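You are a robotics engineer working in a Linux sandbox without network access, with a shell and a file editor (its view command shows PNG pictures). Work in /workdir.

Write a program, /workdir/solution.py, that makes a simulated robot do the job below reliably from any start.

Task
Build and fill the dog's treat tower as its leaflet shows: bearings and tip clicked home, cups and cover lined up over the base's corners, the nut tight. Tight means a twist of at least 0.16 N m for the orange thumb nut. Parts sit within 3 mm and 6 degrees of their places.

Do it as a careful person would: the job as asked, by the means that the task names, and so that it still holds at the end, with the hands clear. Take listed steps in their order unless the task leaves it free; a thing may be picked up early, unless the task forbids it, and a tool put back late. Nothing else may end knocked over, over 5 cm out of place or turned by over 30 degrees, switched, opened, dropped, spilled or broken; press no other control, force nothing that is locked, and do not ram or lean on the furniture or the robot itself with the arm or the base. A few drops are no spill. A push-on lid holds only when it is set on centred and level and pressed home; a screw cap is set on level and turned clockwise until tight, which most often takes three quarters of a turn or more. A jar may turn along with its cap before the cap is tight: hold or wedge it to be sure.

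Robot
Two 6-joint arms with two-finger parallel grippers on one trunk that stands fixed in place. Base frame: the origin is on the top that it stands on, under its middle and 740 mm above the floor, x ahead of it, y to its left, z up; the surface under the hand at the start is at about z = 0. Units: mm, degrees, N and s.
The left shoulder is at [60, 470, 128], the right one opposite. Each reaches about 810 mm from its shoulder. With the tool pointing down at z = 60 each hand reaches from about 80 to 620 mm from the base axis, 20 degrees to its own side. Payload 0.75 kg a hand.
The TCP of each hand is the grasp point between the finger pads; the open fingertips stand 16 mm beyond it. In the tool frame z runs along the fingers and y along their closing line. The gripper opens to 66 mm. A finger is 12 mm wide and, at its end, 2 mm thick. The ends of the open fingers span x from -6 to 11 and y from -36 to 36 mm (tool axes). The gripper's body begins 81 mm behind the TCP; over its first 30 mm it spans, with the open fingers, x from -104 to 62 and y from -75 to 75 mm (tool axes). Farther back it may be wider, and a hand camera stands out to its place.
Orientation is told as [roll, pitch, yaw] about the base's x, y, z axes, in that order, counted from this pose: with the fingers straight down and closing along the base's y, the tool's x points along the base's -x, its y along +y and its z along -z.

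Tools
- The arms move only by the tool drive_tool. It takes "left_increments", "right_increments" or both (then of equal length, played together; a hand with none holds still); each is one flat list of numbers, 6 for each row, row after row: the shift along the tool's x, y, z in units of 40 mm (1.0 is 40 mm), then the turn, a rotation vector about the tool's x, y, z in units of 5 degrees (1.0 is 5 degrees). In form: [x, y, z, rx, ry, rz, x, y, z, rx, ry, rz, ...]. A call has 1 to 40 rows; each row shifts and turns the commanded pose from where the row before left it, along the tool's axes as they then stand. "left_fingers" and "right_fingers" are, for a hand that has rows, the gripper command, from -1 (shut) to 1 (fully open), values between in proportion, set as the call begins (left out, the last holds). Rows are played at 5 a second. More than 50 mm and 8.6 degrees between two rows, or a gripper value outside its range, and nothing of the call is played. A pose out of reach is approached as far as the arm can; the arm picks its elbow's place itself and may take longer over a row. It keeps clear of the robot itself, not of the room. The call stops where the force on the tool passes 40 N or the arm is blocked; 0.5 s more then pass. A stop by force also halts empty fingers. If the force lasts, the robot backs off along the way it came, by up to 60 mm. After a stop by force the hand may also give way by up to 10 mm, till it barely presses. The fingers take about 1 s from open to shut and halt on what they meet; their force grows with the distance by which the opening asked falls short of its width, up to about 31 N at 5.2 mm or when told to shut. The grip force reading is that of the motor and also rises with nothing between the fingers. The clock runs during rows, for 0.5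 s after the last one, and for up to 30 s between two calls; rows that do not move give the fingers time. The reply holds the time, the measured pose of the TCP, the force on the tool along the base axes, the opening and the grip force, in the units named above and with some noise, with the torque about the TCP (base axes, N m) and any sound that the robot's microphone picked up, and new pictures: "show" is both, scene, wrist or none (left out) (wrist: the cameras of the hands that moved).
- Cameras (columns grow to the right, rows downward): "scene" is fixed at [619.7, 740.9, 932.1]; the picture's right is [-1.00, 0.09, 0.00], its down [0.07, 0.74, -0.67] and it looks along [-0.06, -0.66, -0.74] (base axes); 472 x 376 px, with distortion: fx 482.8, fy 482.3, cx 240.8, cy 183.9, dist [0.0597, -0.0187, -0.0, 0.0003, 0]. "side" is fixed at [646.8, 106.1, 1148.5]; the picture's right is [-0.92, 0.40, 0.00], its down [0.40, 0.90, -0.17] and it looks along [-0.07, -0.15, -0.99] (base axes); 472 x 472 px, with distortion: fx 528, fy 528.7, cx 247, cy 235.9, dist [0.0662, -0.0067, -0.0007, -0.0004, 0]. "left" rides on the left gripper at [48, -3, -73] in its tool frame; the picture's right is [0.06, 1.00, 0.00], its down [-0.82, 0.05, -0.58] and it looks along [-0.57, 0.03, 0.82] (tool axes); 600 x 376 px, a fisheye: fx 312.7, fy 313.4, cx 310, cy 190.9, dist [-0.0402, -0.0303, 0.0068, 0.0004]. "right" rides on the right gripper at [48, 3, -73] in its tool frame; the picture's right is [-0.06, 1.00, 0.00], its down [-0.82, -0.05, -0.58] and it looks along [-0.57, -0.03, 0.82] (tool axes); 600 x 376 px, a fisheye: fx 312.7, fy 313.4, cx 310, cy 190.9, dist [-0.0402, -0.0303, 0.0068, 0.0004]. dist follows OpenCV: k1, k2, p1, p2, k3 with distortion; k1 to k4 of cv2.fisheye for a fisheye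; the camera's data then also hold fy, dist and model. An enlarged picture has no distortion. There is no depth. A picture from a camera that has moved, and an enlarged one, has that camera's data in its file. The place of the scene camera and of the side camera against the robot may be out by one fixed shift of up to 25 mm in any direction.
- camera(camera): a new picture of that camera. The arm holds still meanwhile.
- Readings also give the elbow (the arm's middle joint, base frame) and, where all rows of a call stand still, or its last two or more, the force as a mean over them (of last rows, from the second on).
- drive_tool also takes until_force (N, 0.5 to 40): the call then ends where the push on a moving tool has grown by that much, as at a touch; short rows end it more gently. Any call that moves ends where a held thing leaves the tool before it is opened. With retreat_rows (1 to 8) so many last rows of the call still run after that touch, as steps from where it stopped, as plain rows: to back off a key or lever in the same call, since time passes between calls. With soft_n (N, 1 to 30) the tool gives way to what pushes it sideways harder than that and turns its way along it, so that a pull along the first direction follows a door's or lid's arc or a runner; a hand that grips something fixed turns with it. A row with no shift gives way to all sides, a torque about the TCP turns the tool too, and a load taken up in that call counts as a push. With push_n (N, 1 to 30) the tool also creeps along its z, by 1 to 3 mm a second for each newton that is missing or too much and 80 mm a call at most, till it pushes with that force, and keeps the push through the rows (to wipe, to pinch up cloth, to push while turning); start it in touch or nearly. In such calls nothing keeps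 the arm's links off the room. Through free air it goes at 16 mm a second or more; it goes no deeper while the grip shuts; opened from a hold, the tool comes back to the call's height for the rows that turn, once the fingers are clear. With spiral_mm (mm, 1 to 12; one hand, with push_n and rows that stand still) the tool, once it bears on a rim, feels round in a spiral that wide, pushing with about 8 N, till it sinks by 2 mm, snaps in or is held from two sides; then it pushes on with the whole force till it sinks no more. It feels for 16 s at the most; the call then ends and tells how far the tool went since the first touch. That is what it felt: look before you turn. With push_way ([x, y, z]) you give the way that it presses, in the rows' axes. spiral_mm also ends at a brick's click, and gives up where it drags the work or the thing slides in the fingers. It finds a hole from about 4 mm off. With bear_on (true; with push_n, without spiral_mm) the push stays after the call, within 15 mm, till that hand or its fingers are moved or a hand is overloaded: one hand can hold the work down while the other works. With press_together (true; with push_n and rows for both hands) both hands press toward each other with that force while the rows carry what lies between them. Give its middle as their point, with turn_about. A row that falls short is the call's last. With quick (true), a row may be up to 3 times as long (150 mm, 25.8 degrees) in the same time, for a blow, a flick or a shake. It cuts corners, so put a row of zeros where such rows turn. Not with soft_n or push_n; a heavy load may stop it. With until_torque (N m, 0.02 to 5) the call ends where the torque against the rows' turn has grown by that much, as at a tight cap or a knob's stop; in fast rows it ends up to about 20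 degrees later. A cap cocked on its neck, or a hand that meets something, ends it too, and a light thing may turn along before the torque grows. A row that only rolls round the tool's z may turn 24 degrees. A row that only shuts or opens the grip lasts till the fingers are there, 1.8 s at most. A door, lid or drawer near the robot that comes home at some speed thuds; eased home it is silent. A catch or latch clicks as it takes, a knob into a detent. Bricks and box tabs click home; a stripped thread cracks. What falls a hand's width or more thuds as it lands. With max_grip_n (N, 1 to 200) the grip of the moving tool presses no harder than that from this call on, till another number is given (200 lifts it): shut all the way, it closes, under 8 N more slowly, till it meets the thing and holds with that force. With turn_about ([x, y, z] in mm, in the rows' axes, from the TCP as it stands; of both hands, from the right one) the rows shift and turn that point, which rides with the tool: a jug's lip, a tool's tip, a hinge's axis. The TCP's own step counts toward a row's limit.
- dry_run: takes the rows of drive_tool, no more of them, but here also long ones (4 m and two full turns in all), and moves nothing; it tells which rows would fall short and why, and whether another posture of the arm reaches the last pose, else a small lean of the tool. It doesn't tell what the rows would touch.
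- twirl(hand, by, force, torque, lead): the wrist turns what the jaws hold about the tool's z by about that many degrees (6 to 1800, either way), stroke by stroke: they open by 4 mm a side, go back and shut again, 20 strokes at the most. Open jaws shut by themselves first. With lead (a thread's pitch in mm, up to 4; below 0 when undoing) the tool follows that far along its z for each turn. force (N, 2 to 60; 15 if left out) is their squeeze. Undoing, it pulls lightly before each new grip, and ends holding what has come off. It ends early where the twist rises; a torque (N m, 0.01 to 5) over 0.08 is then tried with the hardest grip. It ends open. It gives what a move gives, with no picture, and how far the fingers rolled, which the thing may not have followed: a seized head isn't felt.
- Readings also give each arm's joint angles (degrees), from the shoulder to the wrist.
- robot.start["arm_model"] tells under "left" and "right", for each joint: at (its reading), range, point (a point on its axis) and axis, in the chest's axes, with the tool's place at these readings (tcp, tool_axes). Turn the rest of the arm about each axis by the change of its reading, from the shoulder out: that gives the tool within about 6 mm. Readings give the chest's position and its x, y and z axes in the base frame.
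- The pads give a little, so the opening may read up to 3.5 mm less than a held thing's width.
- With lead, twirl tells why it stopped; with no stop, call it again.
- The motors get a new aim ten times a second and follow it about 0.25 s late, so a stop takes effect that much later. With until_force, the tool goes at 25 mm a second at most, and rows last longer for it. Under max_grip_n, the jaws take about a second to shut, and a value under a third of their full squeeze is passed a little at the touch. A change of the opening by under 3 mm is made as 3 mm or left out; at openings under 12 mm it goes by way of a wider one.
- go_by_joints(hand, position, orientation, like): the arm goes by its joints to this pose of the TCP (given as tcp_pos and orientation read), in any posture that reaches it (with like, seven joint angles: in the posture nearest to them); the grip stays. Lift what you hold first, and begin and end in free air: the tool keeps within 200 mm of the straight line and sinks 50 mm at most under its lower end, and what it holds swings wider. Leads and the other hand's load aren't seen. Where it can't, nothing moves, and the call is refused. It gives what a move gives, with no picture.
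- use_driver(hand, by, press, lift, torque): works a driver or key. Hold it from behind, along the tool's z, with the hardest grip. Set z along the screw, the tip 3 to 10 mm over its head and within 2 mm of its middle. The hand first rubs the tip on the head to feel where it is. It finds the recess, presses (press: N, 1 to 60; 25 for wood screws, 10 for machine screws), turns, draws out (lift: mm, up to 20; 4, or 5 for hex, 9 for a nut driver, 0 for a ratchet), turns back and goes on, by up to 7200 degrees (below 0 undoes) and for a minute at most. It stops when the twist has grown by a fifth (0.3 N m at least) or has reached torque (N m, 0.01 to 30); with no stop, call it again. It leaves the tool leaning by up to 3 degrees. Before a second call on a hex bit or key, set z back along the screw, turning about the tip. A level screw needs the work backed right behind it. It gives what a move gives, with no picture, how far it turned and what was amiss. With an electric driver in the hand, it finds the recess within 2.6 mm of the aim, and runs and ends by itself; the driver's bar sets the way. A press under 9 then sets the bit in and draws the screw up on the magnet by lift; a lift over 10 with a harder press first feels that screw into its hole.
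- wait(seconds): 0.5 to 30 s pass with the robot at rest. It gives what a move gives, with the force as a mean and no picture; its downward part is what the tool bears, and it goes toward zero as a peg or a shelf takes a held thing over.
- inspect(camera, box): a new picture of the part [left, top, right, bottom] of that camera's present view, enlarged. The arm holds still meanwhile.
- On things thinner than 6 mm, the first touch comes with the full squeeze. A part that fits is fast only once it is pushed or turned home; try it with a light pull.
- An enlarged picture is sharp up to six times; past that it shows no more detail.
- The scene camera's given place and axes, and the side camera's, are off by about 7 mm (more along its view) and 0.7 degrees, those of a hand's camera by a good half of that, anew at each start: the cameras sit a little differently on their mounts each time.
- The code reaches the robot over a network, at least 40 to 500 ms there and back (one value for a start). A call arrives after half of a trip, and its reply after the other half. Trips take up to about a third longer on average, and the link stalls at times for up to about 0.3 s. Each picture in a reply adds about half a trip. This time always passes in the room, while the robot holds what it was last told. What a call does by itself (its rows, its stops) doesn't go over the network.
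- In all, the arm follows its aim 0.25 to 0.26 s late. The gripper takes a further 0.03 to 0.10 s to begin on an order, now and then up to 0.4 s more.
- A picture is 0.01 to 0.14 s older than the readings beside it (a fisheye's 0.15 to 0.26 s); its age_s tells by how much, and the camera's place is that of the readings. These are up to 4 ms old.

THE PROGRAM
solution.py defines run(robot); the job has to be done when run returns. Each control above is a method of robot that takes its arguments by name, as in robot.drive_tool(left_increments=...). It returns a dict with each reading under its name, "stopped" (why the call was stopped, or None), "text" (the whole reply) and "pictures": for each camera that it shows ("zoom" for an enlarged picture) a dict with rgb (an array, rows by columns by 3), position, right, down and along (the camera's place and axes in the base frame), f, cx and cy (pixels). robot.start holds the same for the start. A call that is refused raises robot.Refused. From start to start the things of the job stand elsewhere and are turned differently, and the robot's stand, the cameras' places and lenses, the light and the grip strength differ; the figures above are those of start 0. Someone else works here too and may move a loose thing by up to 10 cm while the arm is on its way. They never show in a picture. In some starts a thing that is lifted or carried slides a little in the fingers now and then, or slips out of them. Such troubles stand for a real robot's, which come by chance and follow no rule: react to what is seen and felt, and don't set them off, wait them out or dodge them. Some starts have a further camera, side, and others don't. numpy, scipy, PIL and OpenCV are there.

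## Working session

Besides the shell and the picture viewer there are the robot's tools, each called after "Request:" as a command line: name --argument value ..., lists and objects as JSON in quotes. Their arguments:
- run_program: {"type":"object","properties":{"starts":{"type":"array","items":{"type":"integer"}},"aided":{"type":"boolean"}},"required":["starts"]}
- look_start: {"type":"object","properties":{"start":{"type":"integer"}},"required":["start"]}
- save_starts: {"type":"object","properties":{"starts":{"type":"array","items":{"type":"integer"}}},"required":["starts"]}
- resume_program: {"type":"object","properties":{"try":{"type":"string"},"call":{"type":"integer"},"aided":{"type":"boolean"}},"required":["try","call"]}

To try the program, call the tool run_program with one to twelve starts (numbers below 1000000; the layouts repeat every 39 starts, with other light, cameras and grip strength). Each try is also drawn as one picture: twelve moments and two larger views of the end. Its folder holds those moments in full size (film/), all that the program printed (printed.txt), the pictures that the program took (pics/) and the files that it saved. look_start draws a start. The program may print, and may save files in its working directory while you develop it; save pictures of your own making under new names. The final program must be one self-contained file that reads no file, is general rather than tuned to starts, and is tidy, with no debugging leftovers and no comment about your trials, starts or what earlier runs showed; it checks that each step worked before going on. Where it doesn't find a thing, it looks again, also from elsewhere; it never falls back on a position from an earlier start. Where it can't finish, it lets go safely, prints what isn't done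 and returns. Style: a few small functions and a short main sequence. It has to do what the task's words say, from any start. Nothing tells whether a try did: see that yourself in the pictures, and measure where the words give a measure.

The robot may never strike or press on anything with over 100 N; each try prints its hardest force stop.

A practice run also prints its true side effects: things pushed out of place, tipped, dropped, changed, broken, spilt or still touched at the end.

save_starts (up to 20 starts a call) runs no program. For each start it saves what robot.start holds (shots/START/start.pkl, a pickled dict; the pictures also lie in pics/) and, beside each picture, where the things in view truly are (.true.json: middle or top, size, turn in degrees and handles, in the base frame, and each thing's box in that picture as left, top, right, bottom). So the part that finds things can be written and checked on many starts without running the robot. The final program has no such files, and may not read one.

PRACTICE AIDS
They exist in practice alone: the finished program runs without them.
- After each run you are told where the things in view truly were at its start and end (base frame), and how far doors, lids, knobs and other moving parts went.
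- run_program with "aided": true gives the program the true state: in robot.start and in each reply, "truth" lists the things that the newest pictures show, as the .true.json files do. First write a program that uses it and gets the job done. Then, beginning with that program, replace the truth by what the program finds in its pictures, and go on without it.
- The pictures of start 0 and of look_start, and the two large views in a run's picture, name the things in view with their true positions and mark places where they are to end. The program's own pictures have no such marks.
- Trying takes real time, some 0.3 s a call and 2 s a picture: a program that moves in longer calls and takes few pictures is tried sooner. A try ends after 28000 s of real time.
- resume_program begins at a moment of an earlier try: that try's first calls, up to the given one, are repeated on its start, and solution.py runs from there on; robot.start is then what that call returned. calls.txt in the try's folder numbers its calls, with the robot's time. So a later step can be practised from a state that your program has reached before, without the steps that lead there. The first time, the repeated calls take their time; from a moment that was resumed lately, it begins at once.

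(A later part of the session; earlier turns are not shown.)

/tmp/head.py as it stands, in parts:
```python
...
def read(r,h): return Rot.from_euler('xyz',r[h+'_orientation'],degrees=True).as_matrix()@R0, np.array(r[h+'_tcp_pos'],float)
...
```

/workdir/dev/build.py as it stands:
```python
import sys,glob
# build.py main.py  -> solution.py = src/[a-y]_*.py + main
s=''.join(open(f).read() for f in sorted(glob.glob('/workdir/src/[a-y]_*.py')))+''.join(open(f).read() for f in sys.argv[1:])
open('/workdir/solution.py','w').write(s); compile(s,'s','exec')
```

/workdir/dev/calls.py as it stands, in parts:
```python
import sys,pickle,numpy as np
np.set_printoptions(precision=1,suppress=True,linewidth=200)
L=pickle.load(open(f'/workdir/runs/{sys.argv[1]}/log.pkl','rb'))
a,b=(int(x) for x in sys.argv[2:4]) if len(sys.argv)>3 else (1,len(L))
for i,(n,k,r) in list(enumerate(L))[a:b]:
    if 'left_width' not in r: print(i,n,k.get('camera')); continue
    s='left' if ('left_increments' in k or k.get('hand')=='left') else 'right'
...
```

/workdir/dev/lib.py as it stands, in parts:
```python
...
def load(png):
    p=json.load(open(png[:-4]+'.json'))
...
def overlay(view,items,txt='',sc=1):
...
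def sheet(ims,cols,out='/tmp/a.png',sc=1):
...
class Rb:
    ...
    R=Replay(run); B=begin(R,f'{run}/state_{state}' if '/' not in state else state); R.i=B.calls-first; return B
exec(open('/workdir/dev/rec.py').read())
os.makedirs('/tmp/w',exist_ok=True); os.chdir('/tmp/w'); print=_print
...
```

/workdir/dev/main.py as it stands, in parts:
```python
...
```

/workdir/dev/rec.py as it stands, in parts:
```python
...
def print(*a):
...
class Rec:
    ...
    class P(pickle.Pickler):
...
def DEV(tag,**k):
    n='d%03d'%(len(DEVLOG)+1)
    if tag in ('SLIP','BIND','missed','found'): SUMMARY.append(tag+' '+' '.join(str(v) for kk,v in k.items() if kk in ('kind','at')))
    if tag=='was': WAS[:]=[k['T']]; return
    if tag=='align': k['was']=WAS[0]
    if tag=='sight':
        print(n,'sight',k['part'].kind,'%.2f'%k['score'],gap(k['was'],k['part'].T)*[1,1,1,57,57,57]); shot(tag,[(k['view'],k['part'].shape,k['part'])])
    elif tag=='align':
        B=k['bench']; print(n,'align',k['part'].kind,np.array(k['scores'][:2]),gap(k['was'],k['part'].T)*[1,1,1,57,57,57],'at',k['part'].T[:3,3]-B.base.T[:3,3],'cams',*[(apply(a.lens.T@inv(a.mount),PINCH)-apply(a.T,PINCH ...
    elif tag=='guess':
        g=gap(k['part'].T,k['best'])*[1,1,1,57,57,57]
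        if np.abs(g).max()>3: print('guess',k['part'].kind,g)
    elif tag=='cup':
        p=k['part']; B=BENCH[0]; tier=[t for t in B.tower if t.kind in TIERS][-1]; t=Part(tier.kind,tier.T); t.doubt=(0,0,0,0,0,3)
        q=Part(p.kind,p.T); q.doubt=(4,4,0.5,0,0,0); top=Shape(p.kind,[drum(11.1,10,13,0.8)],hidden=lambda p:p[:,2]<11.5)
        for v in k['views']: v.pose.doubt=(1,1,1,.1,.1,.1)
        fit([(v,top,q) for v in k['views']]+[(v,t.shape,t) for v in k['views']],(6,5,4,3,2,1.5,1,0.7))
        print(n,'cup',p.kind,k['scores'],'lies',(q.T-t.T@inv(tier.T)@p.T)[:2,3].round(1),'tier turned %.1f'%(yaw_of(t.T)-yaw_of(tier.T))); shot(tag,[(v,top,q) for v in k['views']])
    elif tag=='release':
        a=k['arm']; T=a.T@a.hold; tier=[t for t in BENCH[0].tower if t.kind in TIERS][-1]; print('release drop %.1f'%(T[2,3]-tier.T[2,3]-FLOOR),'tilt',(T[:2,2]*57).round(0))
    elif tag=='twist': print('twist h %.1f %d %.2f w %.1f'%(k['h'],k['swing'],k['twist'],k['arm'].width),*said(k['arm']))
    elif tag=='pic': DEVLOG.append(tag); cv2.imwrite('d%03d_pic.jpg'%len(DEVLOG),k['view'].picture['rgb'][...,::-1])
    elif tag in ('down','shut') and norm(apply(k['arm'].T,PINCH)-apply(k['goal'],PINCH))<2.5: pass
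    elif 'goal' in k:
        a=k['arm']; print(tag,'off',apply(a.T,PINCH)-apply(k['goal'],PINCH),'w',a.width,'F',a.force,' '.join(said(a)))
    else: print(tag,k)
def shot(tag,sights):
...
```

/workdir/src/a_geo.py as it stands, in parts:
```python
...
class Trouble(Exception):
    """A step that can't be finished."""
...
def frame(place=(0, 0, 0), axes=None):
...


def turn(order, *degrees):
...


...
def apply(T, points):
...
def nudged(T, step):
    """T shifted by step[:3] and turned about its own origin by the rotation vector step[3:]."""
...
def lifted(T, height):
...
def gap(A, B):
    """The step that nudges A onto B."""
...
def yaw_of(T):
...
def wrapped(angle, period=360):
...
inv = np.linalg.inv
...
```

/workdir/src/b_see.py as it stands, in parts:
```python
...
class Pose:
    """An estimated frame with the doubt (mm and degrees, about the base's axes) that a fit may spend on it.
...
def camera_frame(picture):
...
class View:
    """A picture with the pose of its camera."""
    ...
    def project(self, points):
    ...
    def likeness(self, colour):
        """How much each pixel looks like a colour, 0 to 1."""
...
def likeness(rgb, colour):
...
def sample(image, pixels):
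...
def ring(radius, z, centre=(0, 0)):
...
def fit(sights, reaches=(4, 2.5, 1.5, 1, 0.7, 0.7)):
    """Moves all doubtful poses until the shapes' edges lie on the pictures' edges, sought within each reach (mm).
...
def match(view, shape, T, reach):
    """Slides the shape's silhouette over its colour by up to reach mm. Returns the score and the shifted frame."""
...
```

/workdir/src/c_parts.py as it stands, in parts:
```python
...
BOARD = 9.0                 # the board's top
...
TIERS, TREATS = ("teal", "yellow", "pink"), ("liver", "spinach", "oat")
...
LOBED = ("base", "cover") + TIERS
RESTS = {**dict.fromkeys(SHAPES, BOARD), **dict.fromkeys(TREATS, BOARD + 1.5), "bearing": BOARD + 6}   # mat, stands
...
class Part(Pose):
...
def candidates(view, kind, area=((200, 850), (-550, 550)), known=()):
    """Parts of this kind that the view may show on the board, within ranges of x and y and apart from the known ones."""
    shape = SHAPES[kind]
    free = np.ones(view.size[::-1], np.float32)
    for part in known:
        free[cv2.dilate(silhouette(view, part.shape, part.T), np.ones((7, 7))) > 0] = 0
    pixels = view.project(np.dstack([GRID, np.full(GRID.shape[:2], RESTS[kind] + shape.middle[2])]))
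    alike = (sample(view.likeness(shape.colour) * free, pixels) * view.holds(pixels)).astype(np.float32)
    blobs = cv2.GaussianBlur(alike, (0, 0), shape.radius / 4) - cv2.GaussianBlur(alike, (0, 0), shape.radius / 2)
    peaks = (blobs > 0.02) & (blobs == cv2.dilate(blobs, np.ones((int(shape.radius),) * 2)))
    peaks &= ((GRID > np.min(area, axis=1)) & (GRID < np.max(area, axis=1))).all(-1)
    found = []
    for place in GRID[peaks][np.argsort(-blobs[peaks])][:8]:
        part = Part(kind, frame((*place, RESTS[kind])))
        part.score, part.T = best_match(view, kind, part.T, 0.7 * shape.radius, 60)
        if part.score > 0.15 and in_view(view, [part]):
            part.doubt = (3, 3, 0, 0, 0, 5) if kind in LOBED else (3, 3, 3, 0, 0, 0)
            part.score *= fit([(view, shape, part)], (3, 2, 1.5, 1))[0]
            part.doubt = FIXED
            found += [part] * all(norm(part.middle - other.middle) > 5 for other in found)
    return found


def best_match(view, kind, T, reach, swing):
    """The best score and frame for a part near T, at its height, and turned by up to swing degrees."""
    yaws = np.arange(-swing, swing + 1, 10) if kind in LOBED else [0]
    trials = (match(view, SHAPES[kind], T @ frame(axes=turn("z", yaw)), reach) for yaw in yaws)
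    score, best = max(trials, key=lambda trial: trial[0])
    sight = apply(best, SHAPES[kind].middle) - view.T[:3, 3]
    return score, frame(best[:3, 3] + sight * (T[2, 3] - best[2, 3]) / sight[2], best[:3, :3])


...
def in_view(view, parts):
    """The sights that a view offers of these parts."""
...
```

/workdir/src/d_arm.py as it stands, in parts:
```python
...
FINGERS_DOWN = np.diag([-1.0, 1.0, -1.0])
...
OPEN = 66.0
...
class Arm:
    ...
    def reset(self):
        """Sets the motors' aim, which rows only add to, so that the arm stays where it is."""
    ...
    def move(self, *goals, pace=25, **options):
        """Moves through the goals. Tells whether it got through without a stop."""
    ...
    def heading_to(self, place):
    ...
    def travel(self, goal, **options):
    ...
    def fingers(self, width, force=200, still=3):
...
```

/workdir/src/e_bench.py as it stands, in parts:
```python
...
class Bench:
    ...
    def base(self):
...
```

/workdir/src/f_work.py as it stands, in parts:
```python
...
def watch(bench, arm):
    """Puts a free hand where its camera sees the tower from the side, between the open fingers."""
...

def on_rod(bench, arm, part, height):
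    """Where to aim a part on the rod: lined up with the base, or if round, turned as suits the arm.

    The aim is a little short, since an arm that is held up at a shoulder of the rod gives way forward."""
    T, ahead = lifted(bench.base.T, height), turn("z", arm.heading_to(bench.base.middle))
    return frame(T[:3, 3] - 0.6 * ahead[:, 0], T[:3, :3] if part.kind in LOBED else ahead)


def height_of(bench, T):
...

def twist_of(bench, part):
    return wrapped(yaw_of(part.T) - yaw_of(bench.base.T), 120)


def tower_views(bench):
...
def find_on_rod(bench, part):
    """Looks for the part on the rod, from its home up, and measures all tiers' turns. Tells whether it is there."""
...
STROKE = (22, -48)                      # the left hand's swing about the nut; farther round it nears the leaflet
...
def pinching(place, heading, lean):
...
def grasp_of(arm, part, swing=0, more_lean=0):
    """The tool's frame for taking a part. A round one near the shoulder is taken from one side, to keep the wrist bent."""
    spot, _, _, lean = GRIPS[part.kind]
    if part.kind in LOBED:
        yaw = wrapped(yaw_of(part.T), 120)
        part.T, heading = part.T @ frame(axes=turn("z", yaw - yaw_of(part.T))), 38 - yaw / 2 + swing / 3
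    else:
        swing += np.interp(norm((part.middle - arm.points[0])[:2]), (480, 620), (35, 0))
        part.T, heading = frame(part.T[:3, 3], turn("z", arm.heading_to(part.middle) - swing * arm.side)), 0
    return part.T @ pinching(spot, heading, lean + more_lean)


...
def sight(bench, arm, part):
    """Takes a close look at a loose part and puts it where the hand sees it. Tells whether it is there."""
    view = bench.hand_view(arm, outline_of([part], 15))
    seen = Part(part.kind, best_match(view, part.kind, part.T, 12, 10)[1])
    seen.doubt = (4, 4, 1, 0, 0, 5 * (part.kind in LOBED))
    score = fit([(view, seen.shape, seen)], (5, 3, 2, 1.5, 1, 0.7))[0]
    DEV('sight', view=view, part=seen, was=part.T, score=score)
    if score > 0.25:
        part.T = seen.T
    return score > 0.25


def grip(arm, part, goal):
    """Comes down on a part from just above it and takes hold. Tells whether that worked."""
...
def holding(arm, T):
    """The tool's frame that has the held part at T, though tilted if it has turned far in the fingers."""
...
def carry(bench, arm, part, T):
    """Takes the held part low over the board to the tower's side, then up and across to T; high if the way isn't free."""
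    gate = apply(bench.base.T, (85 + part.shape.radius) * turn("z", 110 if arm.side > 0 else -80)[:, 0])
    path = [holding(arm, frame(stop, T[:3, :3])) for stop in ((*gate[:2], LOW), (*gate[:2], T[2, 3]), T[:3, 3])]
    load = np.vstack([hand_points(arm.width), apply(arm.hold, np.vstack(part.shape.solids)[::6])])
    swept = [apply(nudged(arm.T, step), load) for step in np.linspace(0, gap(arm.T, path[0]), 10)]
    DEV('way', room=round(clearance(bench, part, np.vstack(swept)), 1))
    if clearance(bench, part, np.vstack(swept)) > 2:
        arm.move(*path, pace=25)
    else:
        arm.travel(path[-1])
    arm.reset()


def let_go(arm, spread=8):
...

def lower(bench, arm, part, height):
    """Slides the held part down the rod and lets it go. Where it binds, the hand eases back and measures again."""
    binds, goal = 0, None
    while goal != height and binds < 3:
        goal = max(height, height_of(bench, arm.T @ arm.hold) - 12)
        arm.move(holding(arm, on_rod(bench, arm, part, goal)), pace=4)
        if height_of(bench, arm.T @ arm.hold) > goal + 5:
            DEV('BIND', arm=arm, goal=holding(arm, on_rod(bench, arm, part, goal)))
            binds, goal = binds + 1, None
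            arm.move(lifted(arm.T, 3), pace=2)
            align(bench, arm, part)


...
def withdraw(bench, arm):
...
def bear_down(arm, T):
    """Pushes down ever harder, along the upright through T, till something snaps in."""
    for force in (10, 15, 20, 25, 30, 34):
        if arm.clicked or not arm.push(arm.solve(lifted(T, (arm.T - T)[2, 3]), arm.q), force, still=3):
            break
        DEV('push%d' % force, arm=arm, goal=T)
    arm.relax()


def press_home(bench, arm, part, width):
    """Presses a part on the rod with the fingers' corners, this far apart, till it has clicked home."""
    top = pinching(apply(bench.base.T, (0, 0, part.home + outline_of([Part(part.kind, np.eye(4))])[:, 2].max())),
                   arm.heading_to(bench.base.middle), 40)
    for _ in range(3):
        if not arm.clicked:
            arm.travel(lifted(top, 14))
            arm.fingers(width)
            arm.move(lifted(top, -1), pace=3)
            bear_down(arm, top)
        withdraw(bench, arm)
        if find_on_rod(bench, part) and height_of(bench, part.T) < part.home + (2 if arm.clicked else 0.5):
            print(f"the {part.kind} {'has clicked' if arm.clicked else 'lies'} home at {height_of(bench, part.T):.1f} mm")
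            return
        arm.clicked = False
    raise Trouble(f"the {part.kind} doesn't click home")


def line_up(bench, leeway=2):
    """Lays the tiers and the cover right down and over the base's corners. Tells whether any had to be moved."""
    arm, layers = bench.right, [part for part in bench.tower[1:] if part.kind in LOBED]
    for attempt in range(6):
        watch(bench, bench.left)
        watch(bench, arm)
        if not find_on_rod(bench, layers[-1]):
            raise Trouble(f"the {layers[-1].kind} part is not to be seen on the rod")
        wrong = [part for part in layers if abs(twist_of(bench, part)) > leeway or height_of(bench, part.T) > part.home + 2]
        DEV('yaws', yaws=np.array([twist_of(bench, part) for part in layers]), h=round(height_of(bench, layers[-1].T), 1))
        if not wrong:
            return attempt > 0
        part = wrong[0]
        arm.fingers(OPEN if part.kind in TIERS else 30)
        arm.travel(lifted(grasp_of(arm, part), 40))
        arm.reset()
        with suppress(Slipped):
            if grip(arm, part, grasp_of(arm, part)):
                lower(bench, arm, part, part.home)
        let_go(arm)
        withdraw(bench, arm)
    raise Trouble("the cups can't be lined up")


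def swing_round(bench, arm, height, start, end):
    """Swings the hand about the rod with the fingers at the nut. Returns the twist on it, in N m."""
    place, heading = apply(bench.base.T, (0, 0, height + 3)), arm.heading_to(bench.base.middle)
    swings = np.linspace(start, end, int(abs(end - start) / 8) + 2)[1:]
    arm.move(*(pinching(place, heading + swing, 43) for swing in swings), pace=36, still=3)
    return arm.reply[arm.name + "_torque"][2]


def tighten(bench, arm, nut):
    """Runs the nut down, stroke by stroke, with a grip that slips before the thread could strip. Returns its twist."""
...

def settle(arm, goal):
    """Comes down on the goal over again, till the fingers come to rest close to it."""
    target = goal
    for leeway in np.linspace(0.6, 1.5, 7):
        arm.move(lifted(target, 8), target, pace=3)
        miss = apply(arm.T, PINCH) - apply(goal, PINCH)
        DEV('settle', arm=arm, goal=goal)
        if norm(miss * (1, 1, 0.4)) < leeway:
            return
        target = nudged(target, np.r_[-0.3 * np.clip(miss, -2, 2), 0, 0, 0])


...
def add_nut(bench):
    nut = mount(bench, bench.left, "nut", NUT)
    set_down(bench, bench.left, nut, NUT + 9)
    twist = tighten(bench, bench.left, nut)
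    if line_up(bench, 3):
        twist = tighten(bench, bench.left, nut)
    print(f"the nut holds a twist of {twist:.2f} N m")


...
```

```bash
cd /workdir && for d in runs/04[4-7]* runs/03[67]*; do [ -f $d/detail.txt ] && grep -q "^twist" $d/detail.txt && echo $(basename $d) $(grep -E "^yaws|^twist" $d/detail.txt | awk '/^twist/{if(!t)print last, "=>"; t=1} /^yaws/{last=$0; if(t)print}' | grep -o "\[.*\]\|=>" | tr '\n' ' '); done; grep -E "^twist|align nut" runs/046_start2104/detail.txt | cut -c1-170 | head -24; python3 dev/calls.py 046_start2104 635 665 | cut -c1-120
```

```text
044_start1030 [ 0.03, -0.77, -0.62, 1.68] => [ 0.01, -0.81, -0.18, 1.46]
044_start2003 [-1.47, 0.6 , 0.95, 0.1 ] =>
044_start2011 [-0.24, -1.4 , -0.34, 0.63] => [-1.15, -2.17, -1.13, -0.09] [-1.08, 0.36, 0.99, 2.08] [-1.09, 0.32, 0.19, 2.34] [-1.08, 0.26, 0.17, 1.26]
044_start2013 [-0.81, -0.67, -0.26, 0.46] => [-1.26, -1.13, -0.5 , 0.06]
044_start2017 [-0.39, -0.39, -0.35, -0.02] =>
044_start2019 [-0.27, -1.76, 0.78, 1.2 ] =>
044_start2020 [-0.13, 1.4 , -0.1 , 1.83] => [-0.49, 0.76, -0.57, 1.45]
044_start2032 [-0.01, 0.67, -0.39, 1.95] => [-0.36, 0.35, -0.67, 1.67]
045_start2011 [-0.55, -0.45, -0.47, -1.86] => [-0.9 , -0.73, -0.74, -2.19]
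045_start2013 [-0.47, -0.21, -1.11, 0. ] => [-1.34, -1.06, -2.05, -0.87]
046_start2017 [-0.08, 0.35, 0.3 , -0.06] => [-0.81, 0.19, -1.13, -1.03] [-0.71, 0.3 , -1.01, -0.93]
046_start2019 [-0.3 , -0.04, 0.03, 1.88] =>
046_start2101 [-0.08, -0.28, -0.39, 0.12] => [-0.17, -0.98, -1.09, -0.62] [-0.26, -1.16, -1.26, -0.63]
046_start2102 [-0.55, 0.57, -0.32, 1.53] =>
046_start2103 [-0.15, -1.01, -0.28, -1.72] =>
046_start2104 [-0.08, 0.63, -0.08, 0.54] => [-0.74, 0.02, -0.71, -0.07] [-0.69, 0.09, -0.66, 0. ]
046_start2105 [ 0.28, -0.55, -0.3 , 1.91] =>
046_start2106 [-0.37, 0.15, -0.22, -0.23] => [-1.23, -0.71, -0.97, -1.3 ] [-1.13, -0.66, -1.16, -0.9 ]
047_start2019 => [-0.5 , -0.7 , 0.39, 0.76] [-0.53, -0.8 , 0.51, 0.93]
036_start2 [ 0.05, -0.7 , -0.58, 0.65] => [-0.28, -1.01, -0.99, 0.31]
036_start22 [-0.1 , 0.37, -0.02, -0.6 ] => [-0.27, 0.18, -0.16, -0.36]
036_start3 [-0.29, 0.09, -0. , 0.45] => [-0.74, -0.3 , -0.41, -0.01]
036_start5 [-0.03, -0.45, -0.56, 1.79] => [-0.71, -1.11, -1.24, 1.18]
036_start6 [-0.72, -0.53, 0.24, -0.26] => [-0.92, -0.42, 0.07, -0.44]
036_start7 [-0.12, 0.06, -0.51, 0.89] => [-0.13, 0.03, -0.95, 0.75]
036_start8 [ 0.03, -1.27, 0.03, 1.23] =>
036_start9 [-0.57, -1.35, -0.39, -0.45] => [-0.85, -1.62, -0.8 , -0.88]
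037_start11 [-0.24, 0.31, -0.47, 0.34] => [-1.37, -0.43, -1.51, -6.39] [-1.35, -0.28, -0.89, 0.11]
037_start12 [0.08, 0.08, 0.67, 1.17] => [-0.09, -0.08, 0.62, 1.01]
037_start13 [ 0.23, 0.42, 0.16, -0.47] => [-0.55, -0.43, -0.57, -1.27]
037_start28 [ 0.1 , -0.61, -0.78, -0.13] => [-0.67, -1.35, -1.71, -1.01]
037_start30 [-0.63, -0.71, -0.55, 0.17] => [-0.64, -0.72, -0.39, 0.32]
037_start31 [-0.15, 0.83, 1.83, -0.36] => [-0.29, 1. , 1.93, -0.44]
037_start33 [-0.03, -1.48, 0.16, 0.24] => [-0.11, -1.56, -0.06, 0.14]
d065 align nut [0.8 0.5] [-0.47  0.58  0.23  0.03  0.34  0.  ] at [ -0.85   1.15 125.96] cams [-0.2 -0.1 -0.2] [ 0.3  0.9 -0.7]
d066 align nut [0.82 0.45] [ 0.24 -0.32 -0.36 -0.18 -0.43  0.  ] at [ -0.36   0.01 103.33] cams [ 0.  -0.  -0.4] [ 0.3  0.7 -0.6]
d067 align nut [0.7 0.5] [-0.05 -0.09  1.45  0.01  0.1  -0.  ] at [-0.05 -0.09 93.45] cams [0.4 0.  0.7] [ 0.3  1.1 -0.6]
twist h 93.4 -48 0.10 w 28.1
twist h 93.2 -48 0.13 w 28.1
twist h 93.0 -48 0.13 w 28.7
twist h 92.7 -48 0.11 w 27.0
d068 align nut [0.71 0.64] [ 0.14 -0.29  0.55 -0.05  0.13 -0.  ] at [ 0.14 -0.29 92.55] cams [ 0.4  0.5 -0.3] [ 0.4  1.1 -0.6]
twist h 92.5 -48 0.13 w 29.0
twist h 92.3 -48 0.13 w 27.3
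twist h 92.1 -48 0.12 w 28.7
twist h 91.8 -48 0.08 w 27.8
d069 align nut [0.69 0.64] [ 0.15 -0.23 -0.38 -0.01  0.14  0.  ] at [ 0.15 -0.23 91.62] cams [ 0.4  0.2 -0. ] [ 0.6  0.7 -0.5]
twist h 91.6 -48 0.16 w 28.4
twist h 91.4 -48 0.13 w 28.4
twist h 91.1 -48 0.08 w 27.5
twist h 90.9 -48 0.12 w 29.0
d070 align nut [0.69 0.67] [ 0.12 -0.15 -1.38  0.08  0.12 -0.  ] at [ 0.12 -0.15 90.62] cams [ 0.3 -0.  -0.2] [ 0.3  0.7 -0.5]
twist h 90.6 -48 0.15 w 27.0
twist h 90.4 -48 0.11 w 29.0
twist h 90.1 -48 0.11 w 27.3
twist h 89.9 -48 0.13 w 28.7
d071 align nut [0.7  0.67] [ 0.09 -0.25  0.62  0.04  0.07  0.  ] at [ 0.09 -0.25 89.62] cams [-0.5 -0.1 -0.1] [-0.1  0.6 -0.7]
twist h 89.6 -48 0.13 w 27.3
635 inspect left
636 inspect right
637 inspect left
638 inspect right
639 drive l 8 943.1 [499.4 -11.1 123.2] w 44.1 0.0 F [-2.4  4.5 -0.5] 
640 go_by l 0 944.0 [499.3 -11.  123.4] w 44.1 0.0 F [-1.   0.3 -0.4] 
641 drive l 7 946.1 [499.7 -10.7 123.9] w 28.1 23.2 F [ 0.5 -0.5  0. ] 
642 drive l 14 949.6 [502.6  -7.9 120.5] w 28.1 22.6 F [-8.3  6.2 -0.1] 
643 drive l 5 951.3 [503.   -7.5 120.5] w 44.1 0.1 F [ 0.5 -1.3 -0.7] 
644 drive l 14 954.8 [500.  -10.9 122.7] w 44.1 0.0 F [-3.8  5.2 -0.6] 
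645 go_by l 0 955.7 [499.8 -10.9 122.8] w 44.1 0.0 F [-1.5  2.1 -1.9] 
646 drive l 7 957.8 [500.2 -10.8 123.5] w 28.1 22.9 F [-0.3  1.5  0.7] 
647 drive l 14 961.3 [502.4  -8.2 120. ] w 28.1 22.7 F [-6.7  4.6 -0.4] 
648 drive l 5 963.0 [503.2  -7.  120.1] w 44.1 0.1 F [-1.2  1.4 -0.9] 
649 drive l 14 966.5 [498.9 -10.2 121.6] w 44.1 0.0 F [-2.9  4.5 -0.9] 
650 go_by l 0 967.5 [498.6 -10.  121.3] w 44.1 0.1 F [-0.4  1.7 -1.3] 
651 drive l 7 969.5 [498.9 -10.4 121.9] w 28.7 23.5 F [-1.3  1.8  0.5] 
652 drive l 14 973.1 [502.8  -7.  118.4] w 28.7 23.2 F [-9.   7.   0.3] 
653 drive l 5 974.8 [503.8  -6.9 123.6] w 43.8 0.1 F [-3.3  2.6 -0.1] 
654 drive l 14 978.3 [498.5 -12.5 122. ] w 43.8 0.1 F [ 0.1 -0.8  1.2] 
655 go_by l 0 979.2 [498.2 -12.3 121.6] w 43.8 0.2 F [-0.4  0.  -1. ] 
656 drive l 7 981.3 [500.  -10.5 122.1] w 27.0 24.7 F [-0.4  2.6 -0.2] 
657 drive l 14 984.8 [502.5  -7.6 118.6] w 27.0 24.5 F [-5.8  3.6  0.3] 
658 drive l 6 986.7 [503.9  -7.7 116.2] w 44.1 0.0 F [ 7.1 -4.4  1.1] 
659 drive l 1 987.6 [503.9  -7.7 116.2] w 44.1 0.0 F [ 6.3 -5.1  0.2] 
660 drive r 1 988.5 [ 439.8 -161.9  190.4] w 66.1 0.0 F [ 0.6  0.2 -0.7] 
661 inspect left
662 inspect right
663 inspect left
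664 inspect right
```

```bash
cd /workdir && cat > /tmp/t.py <<'E'
exec(open('/workdir/dev/lib.py').read())
for s in range(0,39,3):
    st=Rb(s).start
    T=frame(st['left_tcp_pos'],turn('xyz',*st['left_orientation'])@FINGERS_DOWN); M=inv(T)@camera_frame(st['pictures']['left']); print(s,M[:3,3],M[:3,2])
for run in sorted(glob.glob('/workdir/runs/048*'))+['/workdir/runs/037_start11','/workdir/runs/046_start2104']:
    out=[]
    for f in sorted(glob.glob(run+'/pics/*.json'),key=lambda f:int(f.split('/')[-1].split('_')[0])):
        p=json.load(open(f)); 
        if abs(p['along'][0]+0.1)<0.12 and p['along'][1]<-0.9: out.append(p['position']+p['along']+[p['right'][2]])
    if out: print(run[-9:],np.array(out[0]),np.array(out[-1]))
E
python3 /tmp/t.py
```

```text
0 [ 47.53  -2.75 -72.75] [-0.58  0.03  0.82]
3 [ 47.56  -2.45 -72.06] [-0.57  0.03  0.82]
6 [ 47.79  -2.92 -72.22] [-0.57  0.04  0.82]
9 [ 47.79  -2.53 -72.53] [-0.57  0.03  0.82]
12 [ 47.52  -2.9  -72.55] [-0.57  0.03  0.82]
15 [ 48.02  -2.93 -72.54] [-0.57  0.03  0.82]
18 [ 47.83  -2.92 -72.45] [-0.57  0.03  0.82]
21 [ 47.71  -3.33 -72.74] [-0.57  0.04  0.82]
24 [ 47.89  -2.42 -72.23] [-0.57  0.03  0.82]
27 [ 47.79  -2.83 -72.52] [-0.57  0.04  0.82]
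30 [ 47.59  -2.8  -72.53] [-0.57  0.03  0.82]
33 [ 47.99  -2.95 -72.53] [-0.57  0.03  0.82]
36 [ 47.62  -2.67 -72.26] [-0.57  0.04  0.82]
start3000 [484.2  118.6  128.9   -0.09  -0.95  -0.3   -0.08] [469.3   28.   134.3   -0.14  -0.97  -0.21  -0.09]
start3001 [514.9  173.6  137.9   -0.05  -0.95  -0.3   -0.03] [512.5   77.9  134.7   -0.1   -0.97  -0.22  -0.03]
start3002 [514.1  174.2  136.9   -0.03  -0.95  -0.3   -0.07] [514.1  174.2  136.9   -0.03  -0.95  -0.3   -0.07]
start3003 [509.9  182.5  138.5   -0.    -0.95  -0.3   -0.09] [509.7   79.9  132.7   -0.04  -0.98  -0.21  -0.06]
start3004 [503.8   76.8  141.2   -0.    -0.98  -0.22  -0.05] [505.    78.8  137.3    0.    -0.98  -0.22  -0.06]
start3006 [514.9  170.3  140.9   -0.02  -0.95  -0.3   -0.01] [509.7   74.1  138.6   -0.06  -0.98  -0.2    0.02]
start3007 [514.9  178.3  132.2   -0.03  -0.96  -0.28  -0.01] [513.6   78.7  136.3   -0.08  -0.98  -0.19  -0.01]
start3008 [517.7  186.   138.2   -0.    -0.96  -0.27  -0.14] [517.7  186.   138.2   -0.    -0.96  -0.27  -0.14]
start3009 [516.1  172.8  133.8   -0.09  -0.93  -0.36  -0.02] [518.    75.9  128.6   -0.14  -0.95  -0.29  -0.01]
start3010 [510.1  181.8  138.5   -0.01  -0.96  -0.28  -0.05] [512.5   81.   136.8   -0.07  -0.98  -0.19  -0.05]
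start3011 [514.1  197.2  140.9   -0.01  -0.97  -0.24  -0.09] [519.8   91.7  142.3   -0.06  -0.98  -0.17  -0.09]
7_start11 [508.5  167.6  137.2   -0.05  -0.95  -0.32  -0.03] [513.6   77.3  132.6   -0.09  -0.97  -0.24  -0.03]
start2104 [508.4  170.5  133.1   -0.03  -0.95  -0.3   -0.02] [510.6   78.   135.4   -0.08  -0.97  -0.22  -0.02]
```

```bash
cd /workdir && grep -A3 "^found" runs/036_start5/detail.txt | cut -c1-150; python3 - <<'E'
import re
def sub(f,a,b):
    s=open(f).read(); assert s.count(a)==1,(f,a,s.count(a)); open(f,'w').write(s.replace(a,b))
f='src/c_parts.py'
sub(f,'''        if part.score > 0.15 and in_view(view, [part]):
''','''        if part.score > 0.15 and in_view(view, [part]) and not mistaken(view, part):
''')
sub(f,'''def best_match(''','''def mistaken(view, part):
    """Whether one red part has been taken for the other: the tip is red in its middle, a bearing is not."""
    middle = view.project(apply(part.T, ring(2.5, part.shape.middle[2])))[None]
    return part.shape.colour == "red" and (sample(view.likeness("red"), middle).mean() > 0.5) != (part.kind == "tip")


def ways_to_lie(part):
    """Frames for a part near its known place: as it is laid out, then as it may have come to lie after a fall."""
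    flat = frame((*part.T[:2, 3], RESTS[part.kind]), turn("z", yaw_of(part.T)))
    if part.kind in LOBED:
        return [flat] + [flat @ frame((0, 0, 10), turn("ZYZ", way, 12, -way)) for way in range(0, 360, 60)]
    return [flat] + [lifted(flat, BOARD - flat[2, 3])] * (part.kind == "bearing")


def best_match(''')
f='src/f_work.py'
sub(f,'''    seen = Part(part.kind, best_match(view, part.kind, part.T, 12, 10)[1])
    seen.doubt = (4, 4, 1, 0, 0, 5 * (part.kind in LOBED))
    score = fit([(view, seen.shape, seen)], (5, 3, 2, 1.5, 1, 0.7))[0]
    DEV('sight', view=view, part=seen, was=part.T, score=score)
    if score > 0.25:
        part.T = seen.T
    return score > 0.25
''','''    guesses = [Part(part.kind, best_match(view, part.kind, T, 12, 10)[1]) for T in ways_to_lie(part)]
    for guess in guesses:
        fallen, lobed = guess is not guesses[0], part.kind in LOBED
        guess.doubt = (4, 4, 2, 5, 5, 5) if fallen and lobed else (4, 4, 1, 0, 0, 5 * lobed)
        guess.score = fit([(view, guess.shape, guess)], (5, 3, 2, 1.5, 1, 0.7))[0] * (0.8 if fallen else 1)
    seen = max(guesses, key=lambda guess: guess.score)
    DEV('sight', view=view, part=seen, was=part.T, score=seen.score, all=[guess.score for guess in guesses])
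    there = seen.score > 0.25 and not mistaken(view, seen)
    part.T = seen.T if there else part.T
    return there
''')
sub('dev/rec.py',"""gap(k['was'],k['part'].T)*[1,1,1,57,57,57]); shot(tag,[(k['view']""","""gap(k['was'],k['part'].T)*[1,1,1,57,57,57],np.array(k['all'])); shot(tag,[(k['view']""")
E
cat > /tmp/t.py <<'E'
exec(open('/workdir/dev/lib.py').read()); import time
def DEV(tag,**k): print(tag,np.array(k['all']),k['part'].T[:3,3],k['part'].T[:3,2],yaw_of(k['part'].T)); ims.append(overlay(k['view'],[(k['part'].shape,k['part'].T)]))
R='/workdir/runs/048_start3005/pics/'; ims=[]
p=load(R+'427_zoom.png'); v=View(p,Pose(camera_frame(p))); T0=v.T; P=Part('pink',frame((613,-315,9)))
v.pose.T=nudged(v.T,gap(match(v,P.shape,P.T,40)[1],P.T)); v.pose.doubt=(15,15,15,4,4,4); print(fit([(v,P.shape,P)],(10,7,5,3,2,1,.7))); C=inv(T0)@v.T; print(gap(T0,v.T))
class B:
    def hand_view(s,*a): return s.v
for n,at in ((427,(613,-315)),(448,(556,-218)),(454,(560,-215)),(461,(565,-212))):
    p=load(R+f'{n}_zoom.png'); b=B(); b.v=View(p,Pose(camera_frame(p)@C)); t=time.time()
    print(sight(b,None,Part('pink',frame((*at,9),turn('z',-10*(n>430))))),time.time()-t)
sheet(ims,4,sc=0.8)
E
python3 /tmp/t.py
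```

```text
found {'at': array([ 607.56, -135.07,    9.  ]), 'score': 0.5604125663712226}
d003 sight teal 0.62 [-0.78  0.24  1.01  0.    0.   -0.19]
d004 align teal [0.69 0.46] [ 1.19  0.24 -1.43  0.18 -0.14  0.28] at [ -1.06  -0.12 122.52] cams [-1.5 -0.6 -0.5] [ 0.9 -0.2 -1.8]
peck off [-0.27 -1.12 -2.16] w 40.6 F [0.5 1.5 1.4] 
--
found {'at': array([414.59, 221.69,  13.47]), 'score': 0.517475962638855}
d049 sight bearing 1.00 [-1.21 -0.33  2.21  0.    0.    0.  ]
d050 align bearing [1.   0.39] [ 0.11 -0.28 -0.04  0.59  0.93 -0.  ] at [ -1.14  -1.7  121.42] cams [ 0.3 -0.5 -0.5] [ 0.4 -0.3 -1. ]
peck off [-0.36 -0.2  -2.17] w 20.8 F [-0.7  0.1  2. ] 
[0.7068304526521634]
[ 3.61  0.71  1.28 -0.01  0.04  0.01]
sight [0.73 0.16 0.57 0.31 0.58 0.58 0.57] [ 612.99 -315.      9.01] [0. 0. 1.] -0.0011051392151047792
True 0.32894420623779297
sight [0.13 0.27 0.08 0.09 0.09 0.15 0.46] [ 549.26 -217.74   15.07] [ 0.18 -0.04  0.98] -10.792504859007408
True 0.3053877353668213
sight [0.16 0.38 0.49 0.19 0.1  0.14 0.51] [ 549.62 -217.7    15.6 ] [ 0.18 -0.04  0.98] -10.983974811937976
True 0.30657482147216797
sight [0.15 0.39 0.34 0.47 0.1  0.13 0.48] [ 549.53 -217.66   15.4 ] [ 0.18 -0.04  0.98] -10.86870185842038
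True 0.2932860851287842
```

View /tmp/a.png

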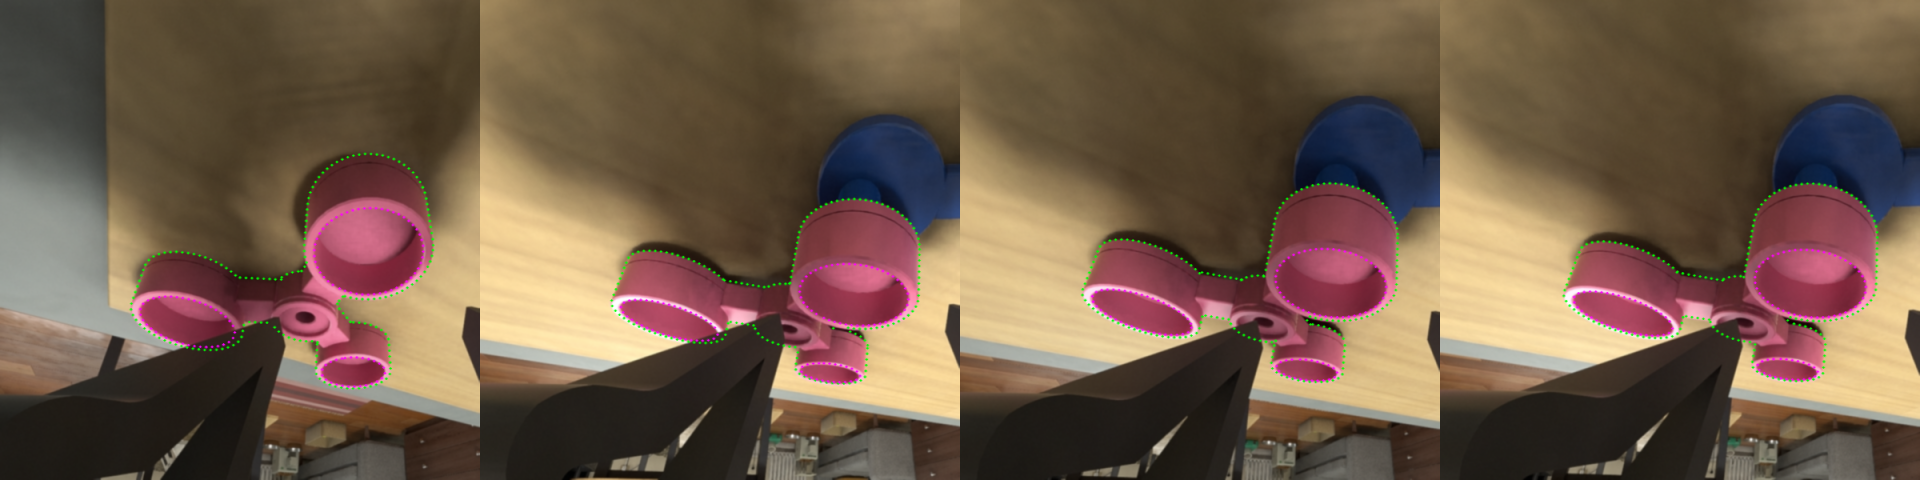

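```bash
cd /workdir && python3 - <<'E'
def sub(f,a,b):
    s=open(f).read(); assert s.count(a)==1,(f,a,s.count(a)); open(f,'w').write(s.replace(a,b))
f='src/f_work.py'
sub(f,'''def on_rod(bench, arm, part, height):
    """Where to aim a part on the rod: lined up with the base, or if round, turned as suits the arm.
''','''def on_rod(bench, arm, part, height, twist=0):
    """Where to aim a part on the rod: at this twist to the base, or if round, turned as suits the arm.
''')
sub(f,'''    T, ahead = lifted(bench.base.T, height), turn("z", arm.heading_to(bench.base.middle))
''','''    T, ahead = bench.base.T @ frame((0, 0, height), turn("z", twist)), turn("z", arm.heading_to(bench.base.middle))
''')
sub(f,'''def twist_of(bench, part):
    return wrapped(yaw_of(part.T) - yaw_of(bench.base.T), 120)
''','''def twist_of(bench, part):
    """How far a three-armed part is turned against the base, told by the arm that faces the right hand."""
    return wrapped(yaw_of(part.T) - yaw_of(bench.base.T) - 30, 120) + 30
''')
sub(f,'''        yaw = wrapped(yaw_of(part.T), 120)
''','''        yaw = wrapped(yaw_of(part.T) - 30, 120) + 30
''')
sub(f,'''110 if arm.side > 0 else -80''','''110 if arm.side > 0 else -65''')
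sub(f,'''def lower(bench, arm, part, height):
    """Slides the held part down the rod and lets it go. Where it binds, the hand eases back and measures again."""
''','''def lower(bench, arm, part, height, twist=0):
    """Slides the held part down the rod. Where it binds, the hand eases back and measures again."""
''')
sub(f,'''        arm.move(holding(arm, on_rod(bench, arm, part, goal)), pace=4)
''','''        arm.move(holding(arm, on_rod(bench, arm, part, goal, twist)), pace=4)
''')
s=open(f).read()
a=s.index('def line_up('); b=s.index('def swing_round(')
s=s[:a]+'''def next_turn(bench, layers, twist, leeway):
    """The lowest layer that isn't right down at this twist, with that twist; first any above it that are in the way."""
    for level, part in enumerate(layers):
        if abs(wrapped(twist_of(bench, part) - twist, 120)) > leeway or height_of(bench, part.T) > part.home + 2:
            return next_turn(bench, layers[level + 1:], twist_of(bench, part), 8) or (part, twist)
    return None


def out_of_line(bench, leeway):
    """Looks at the tower. Returns the layer that has to be turned first and where to, or None if all are in line."""
    layers = [part for part in bench.tower[1:] if part.kind in LOBED]
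    for arm in bench.arms[::-1]:
        watch(bench, arm)
    if not find_on_rod(bench, layers[-1]):
        raise Trouble(f"the {layers[-1].kind} part is not to be seen on the rod")
    DEV('yaws', yaws=np.array([twist_of(bench, part) for part in layers]), h=round(height_of(bench, layers[-1].T), 1))
    return next_turn(bench, layers, 0, leeway)


def line_up(bench, leeway=2):
    """Lays the tiers and the cover right down and over the base's corners."""
    arm = bench.right
    for _ in range(12):
        wrong = out_of_line(bench, leeway)
        if not wrong:
            return
        part, twist = wrong
        now = twist_of(bench, part)
        arm.fingers(OPEN if part.kind in TIERS else 30)
        arm.travel(lifted(grasp_of(arm, part), 40))
        arm.reset()
        with suppress(Slipped):
            if grip(arm, part, grasp_of(arm, part)):
                for step in np.linspace(0, np.clip(twist - now, -45, 45), int(min(abs(twist - now), 45) / 8) + 2)[1:]:
                    lower(bench, arm, part, part.home, now + step)
        let_go(arm)
        withdraw(bench, arm)
    raise Trouble("the cups can't be lined up")


'''+s[b:]
open(f,'w').write(s)
sub(f,'''def settle(''','''def loosen(bench, arm, nut):
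    """Undoes the nut by one stroke, which frees the tiers."""
    first, last = STROKE
    arm.fingers(44)
    arm.travel(pinching(apply(nut.T, (0, 0, 3)), arm.heading_to(nut.middle) + last, 43))
    arm.fingers(0, 200, 6)
    swing_round(bench, arm, nut.home, last, first)
    let_go(arm, 14)
    withdraw(bench, arm)


def settle(''')
sub(f,'''    twist = tighten(bench, bench.left, nut)
    if line_up(bench, 3):
        twist = tighten(bench, bench.left, nut)
    print(f"the nut holds a twist of {twist:.2f} N m")
''','''    for _ in range(3):
        twist = tighten(bench, bench.left, nut)
        if not out_of_line(bench, 3.5):
            print(f"the nut holds a twist of {twist:.2f} N m")
            return
        loosen(bench, bench.left, nut)
        line_up(bench)
    raise Trouble("the cups don't stay lined up under the nut")
''')
sub(f,'''(10, 15, 20, 25, 30, 34)''','''(10, 15, 20, 25, 30, 34, 38)''')
E
grep -n "twist_of\|line_up" src/*.py | cut -c1-140
```

```text
src/f_work.py:25:def twist_of(bench, part):
src/f_work.py:292:        if abs(wrapped(twist_of(bench, part) - twist, 120)) > leeway or height_of(bench, part.T) > part.home + 2:
src/f_work.py:293:            return next_turn(bench, layers[level + 1:], twist_of(bench, part), 8) or (part, twist)
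src/f_work.py:304:    DEV('yaws', yaws=np.array([twist_of(bench, part) for part in layers]), h=round(height_of(bench, layers[-1].T), 1))
src/f_work.py:308:def line_up(bench, leeway=2):
src/f_work.py:316:        now = twist_of(bench, part)
src/f_work.py:453:    line_up(bench)
src/f_work.py:474:    line_up(bench)
src/f_work.py:486:        line_up(bench)
src/f_work.py:498:    line_up(bench, 4.5)
```

```bash
cd /workdir && python3 - <<'E'
f='src/f_work.py'
s=open(f).read()
a=s.index('def line_up('); b=s.index('def swing_round(')
s=s[:a]+'''def turn_layer(bench, arm, part, twist):
    """Takes a layer on the rod, lays it right down and turns it toward this twist, as far as the wrist allows."""
    goal = grasp_of(arm, part)
    now = yaw_of(inv(bench.base.T) @ part.T)
    way = np.clip(twist - now, -45, 45)
    arm.fingers(OPEN if part.kind in TIERS else 30)
    arm.travel(lifted(goal, 40))
    arm.reset()
    with suppress(Slipped):
        if grip(arm, part, goal):
            for step in np.linspace(0, way, int(abs(way) / 8) + 2)[1:]:
                lower(bench, arm, part, part.home, now + step)
    let_go(arm)
    withdraw(bench, arm)


def line_up(bench, leeway=2):
    """Lays the tiers and the cover right down and over the base's corners."""
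    for _ in range(12):
        wrong = out_of_line(bench, leeway)
        if not wrong:
            return
        turn_layer(bench, bench.right, *wrong)
    raise Trouble("the cups can't be lined up")


'''+s[b:]
open(f,'w').write(s)
E
cp -r src bak/src_11; rm -rf runs/03[0-9]_start*/pics runs/02[0-9]_start*/pics; df -h . | tail -1; python3 dev/build.py dev/rec.py dev/main.py
```

```text
/dev/vda        252G   33G   49G  41% /
```

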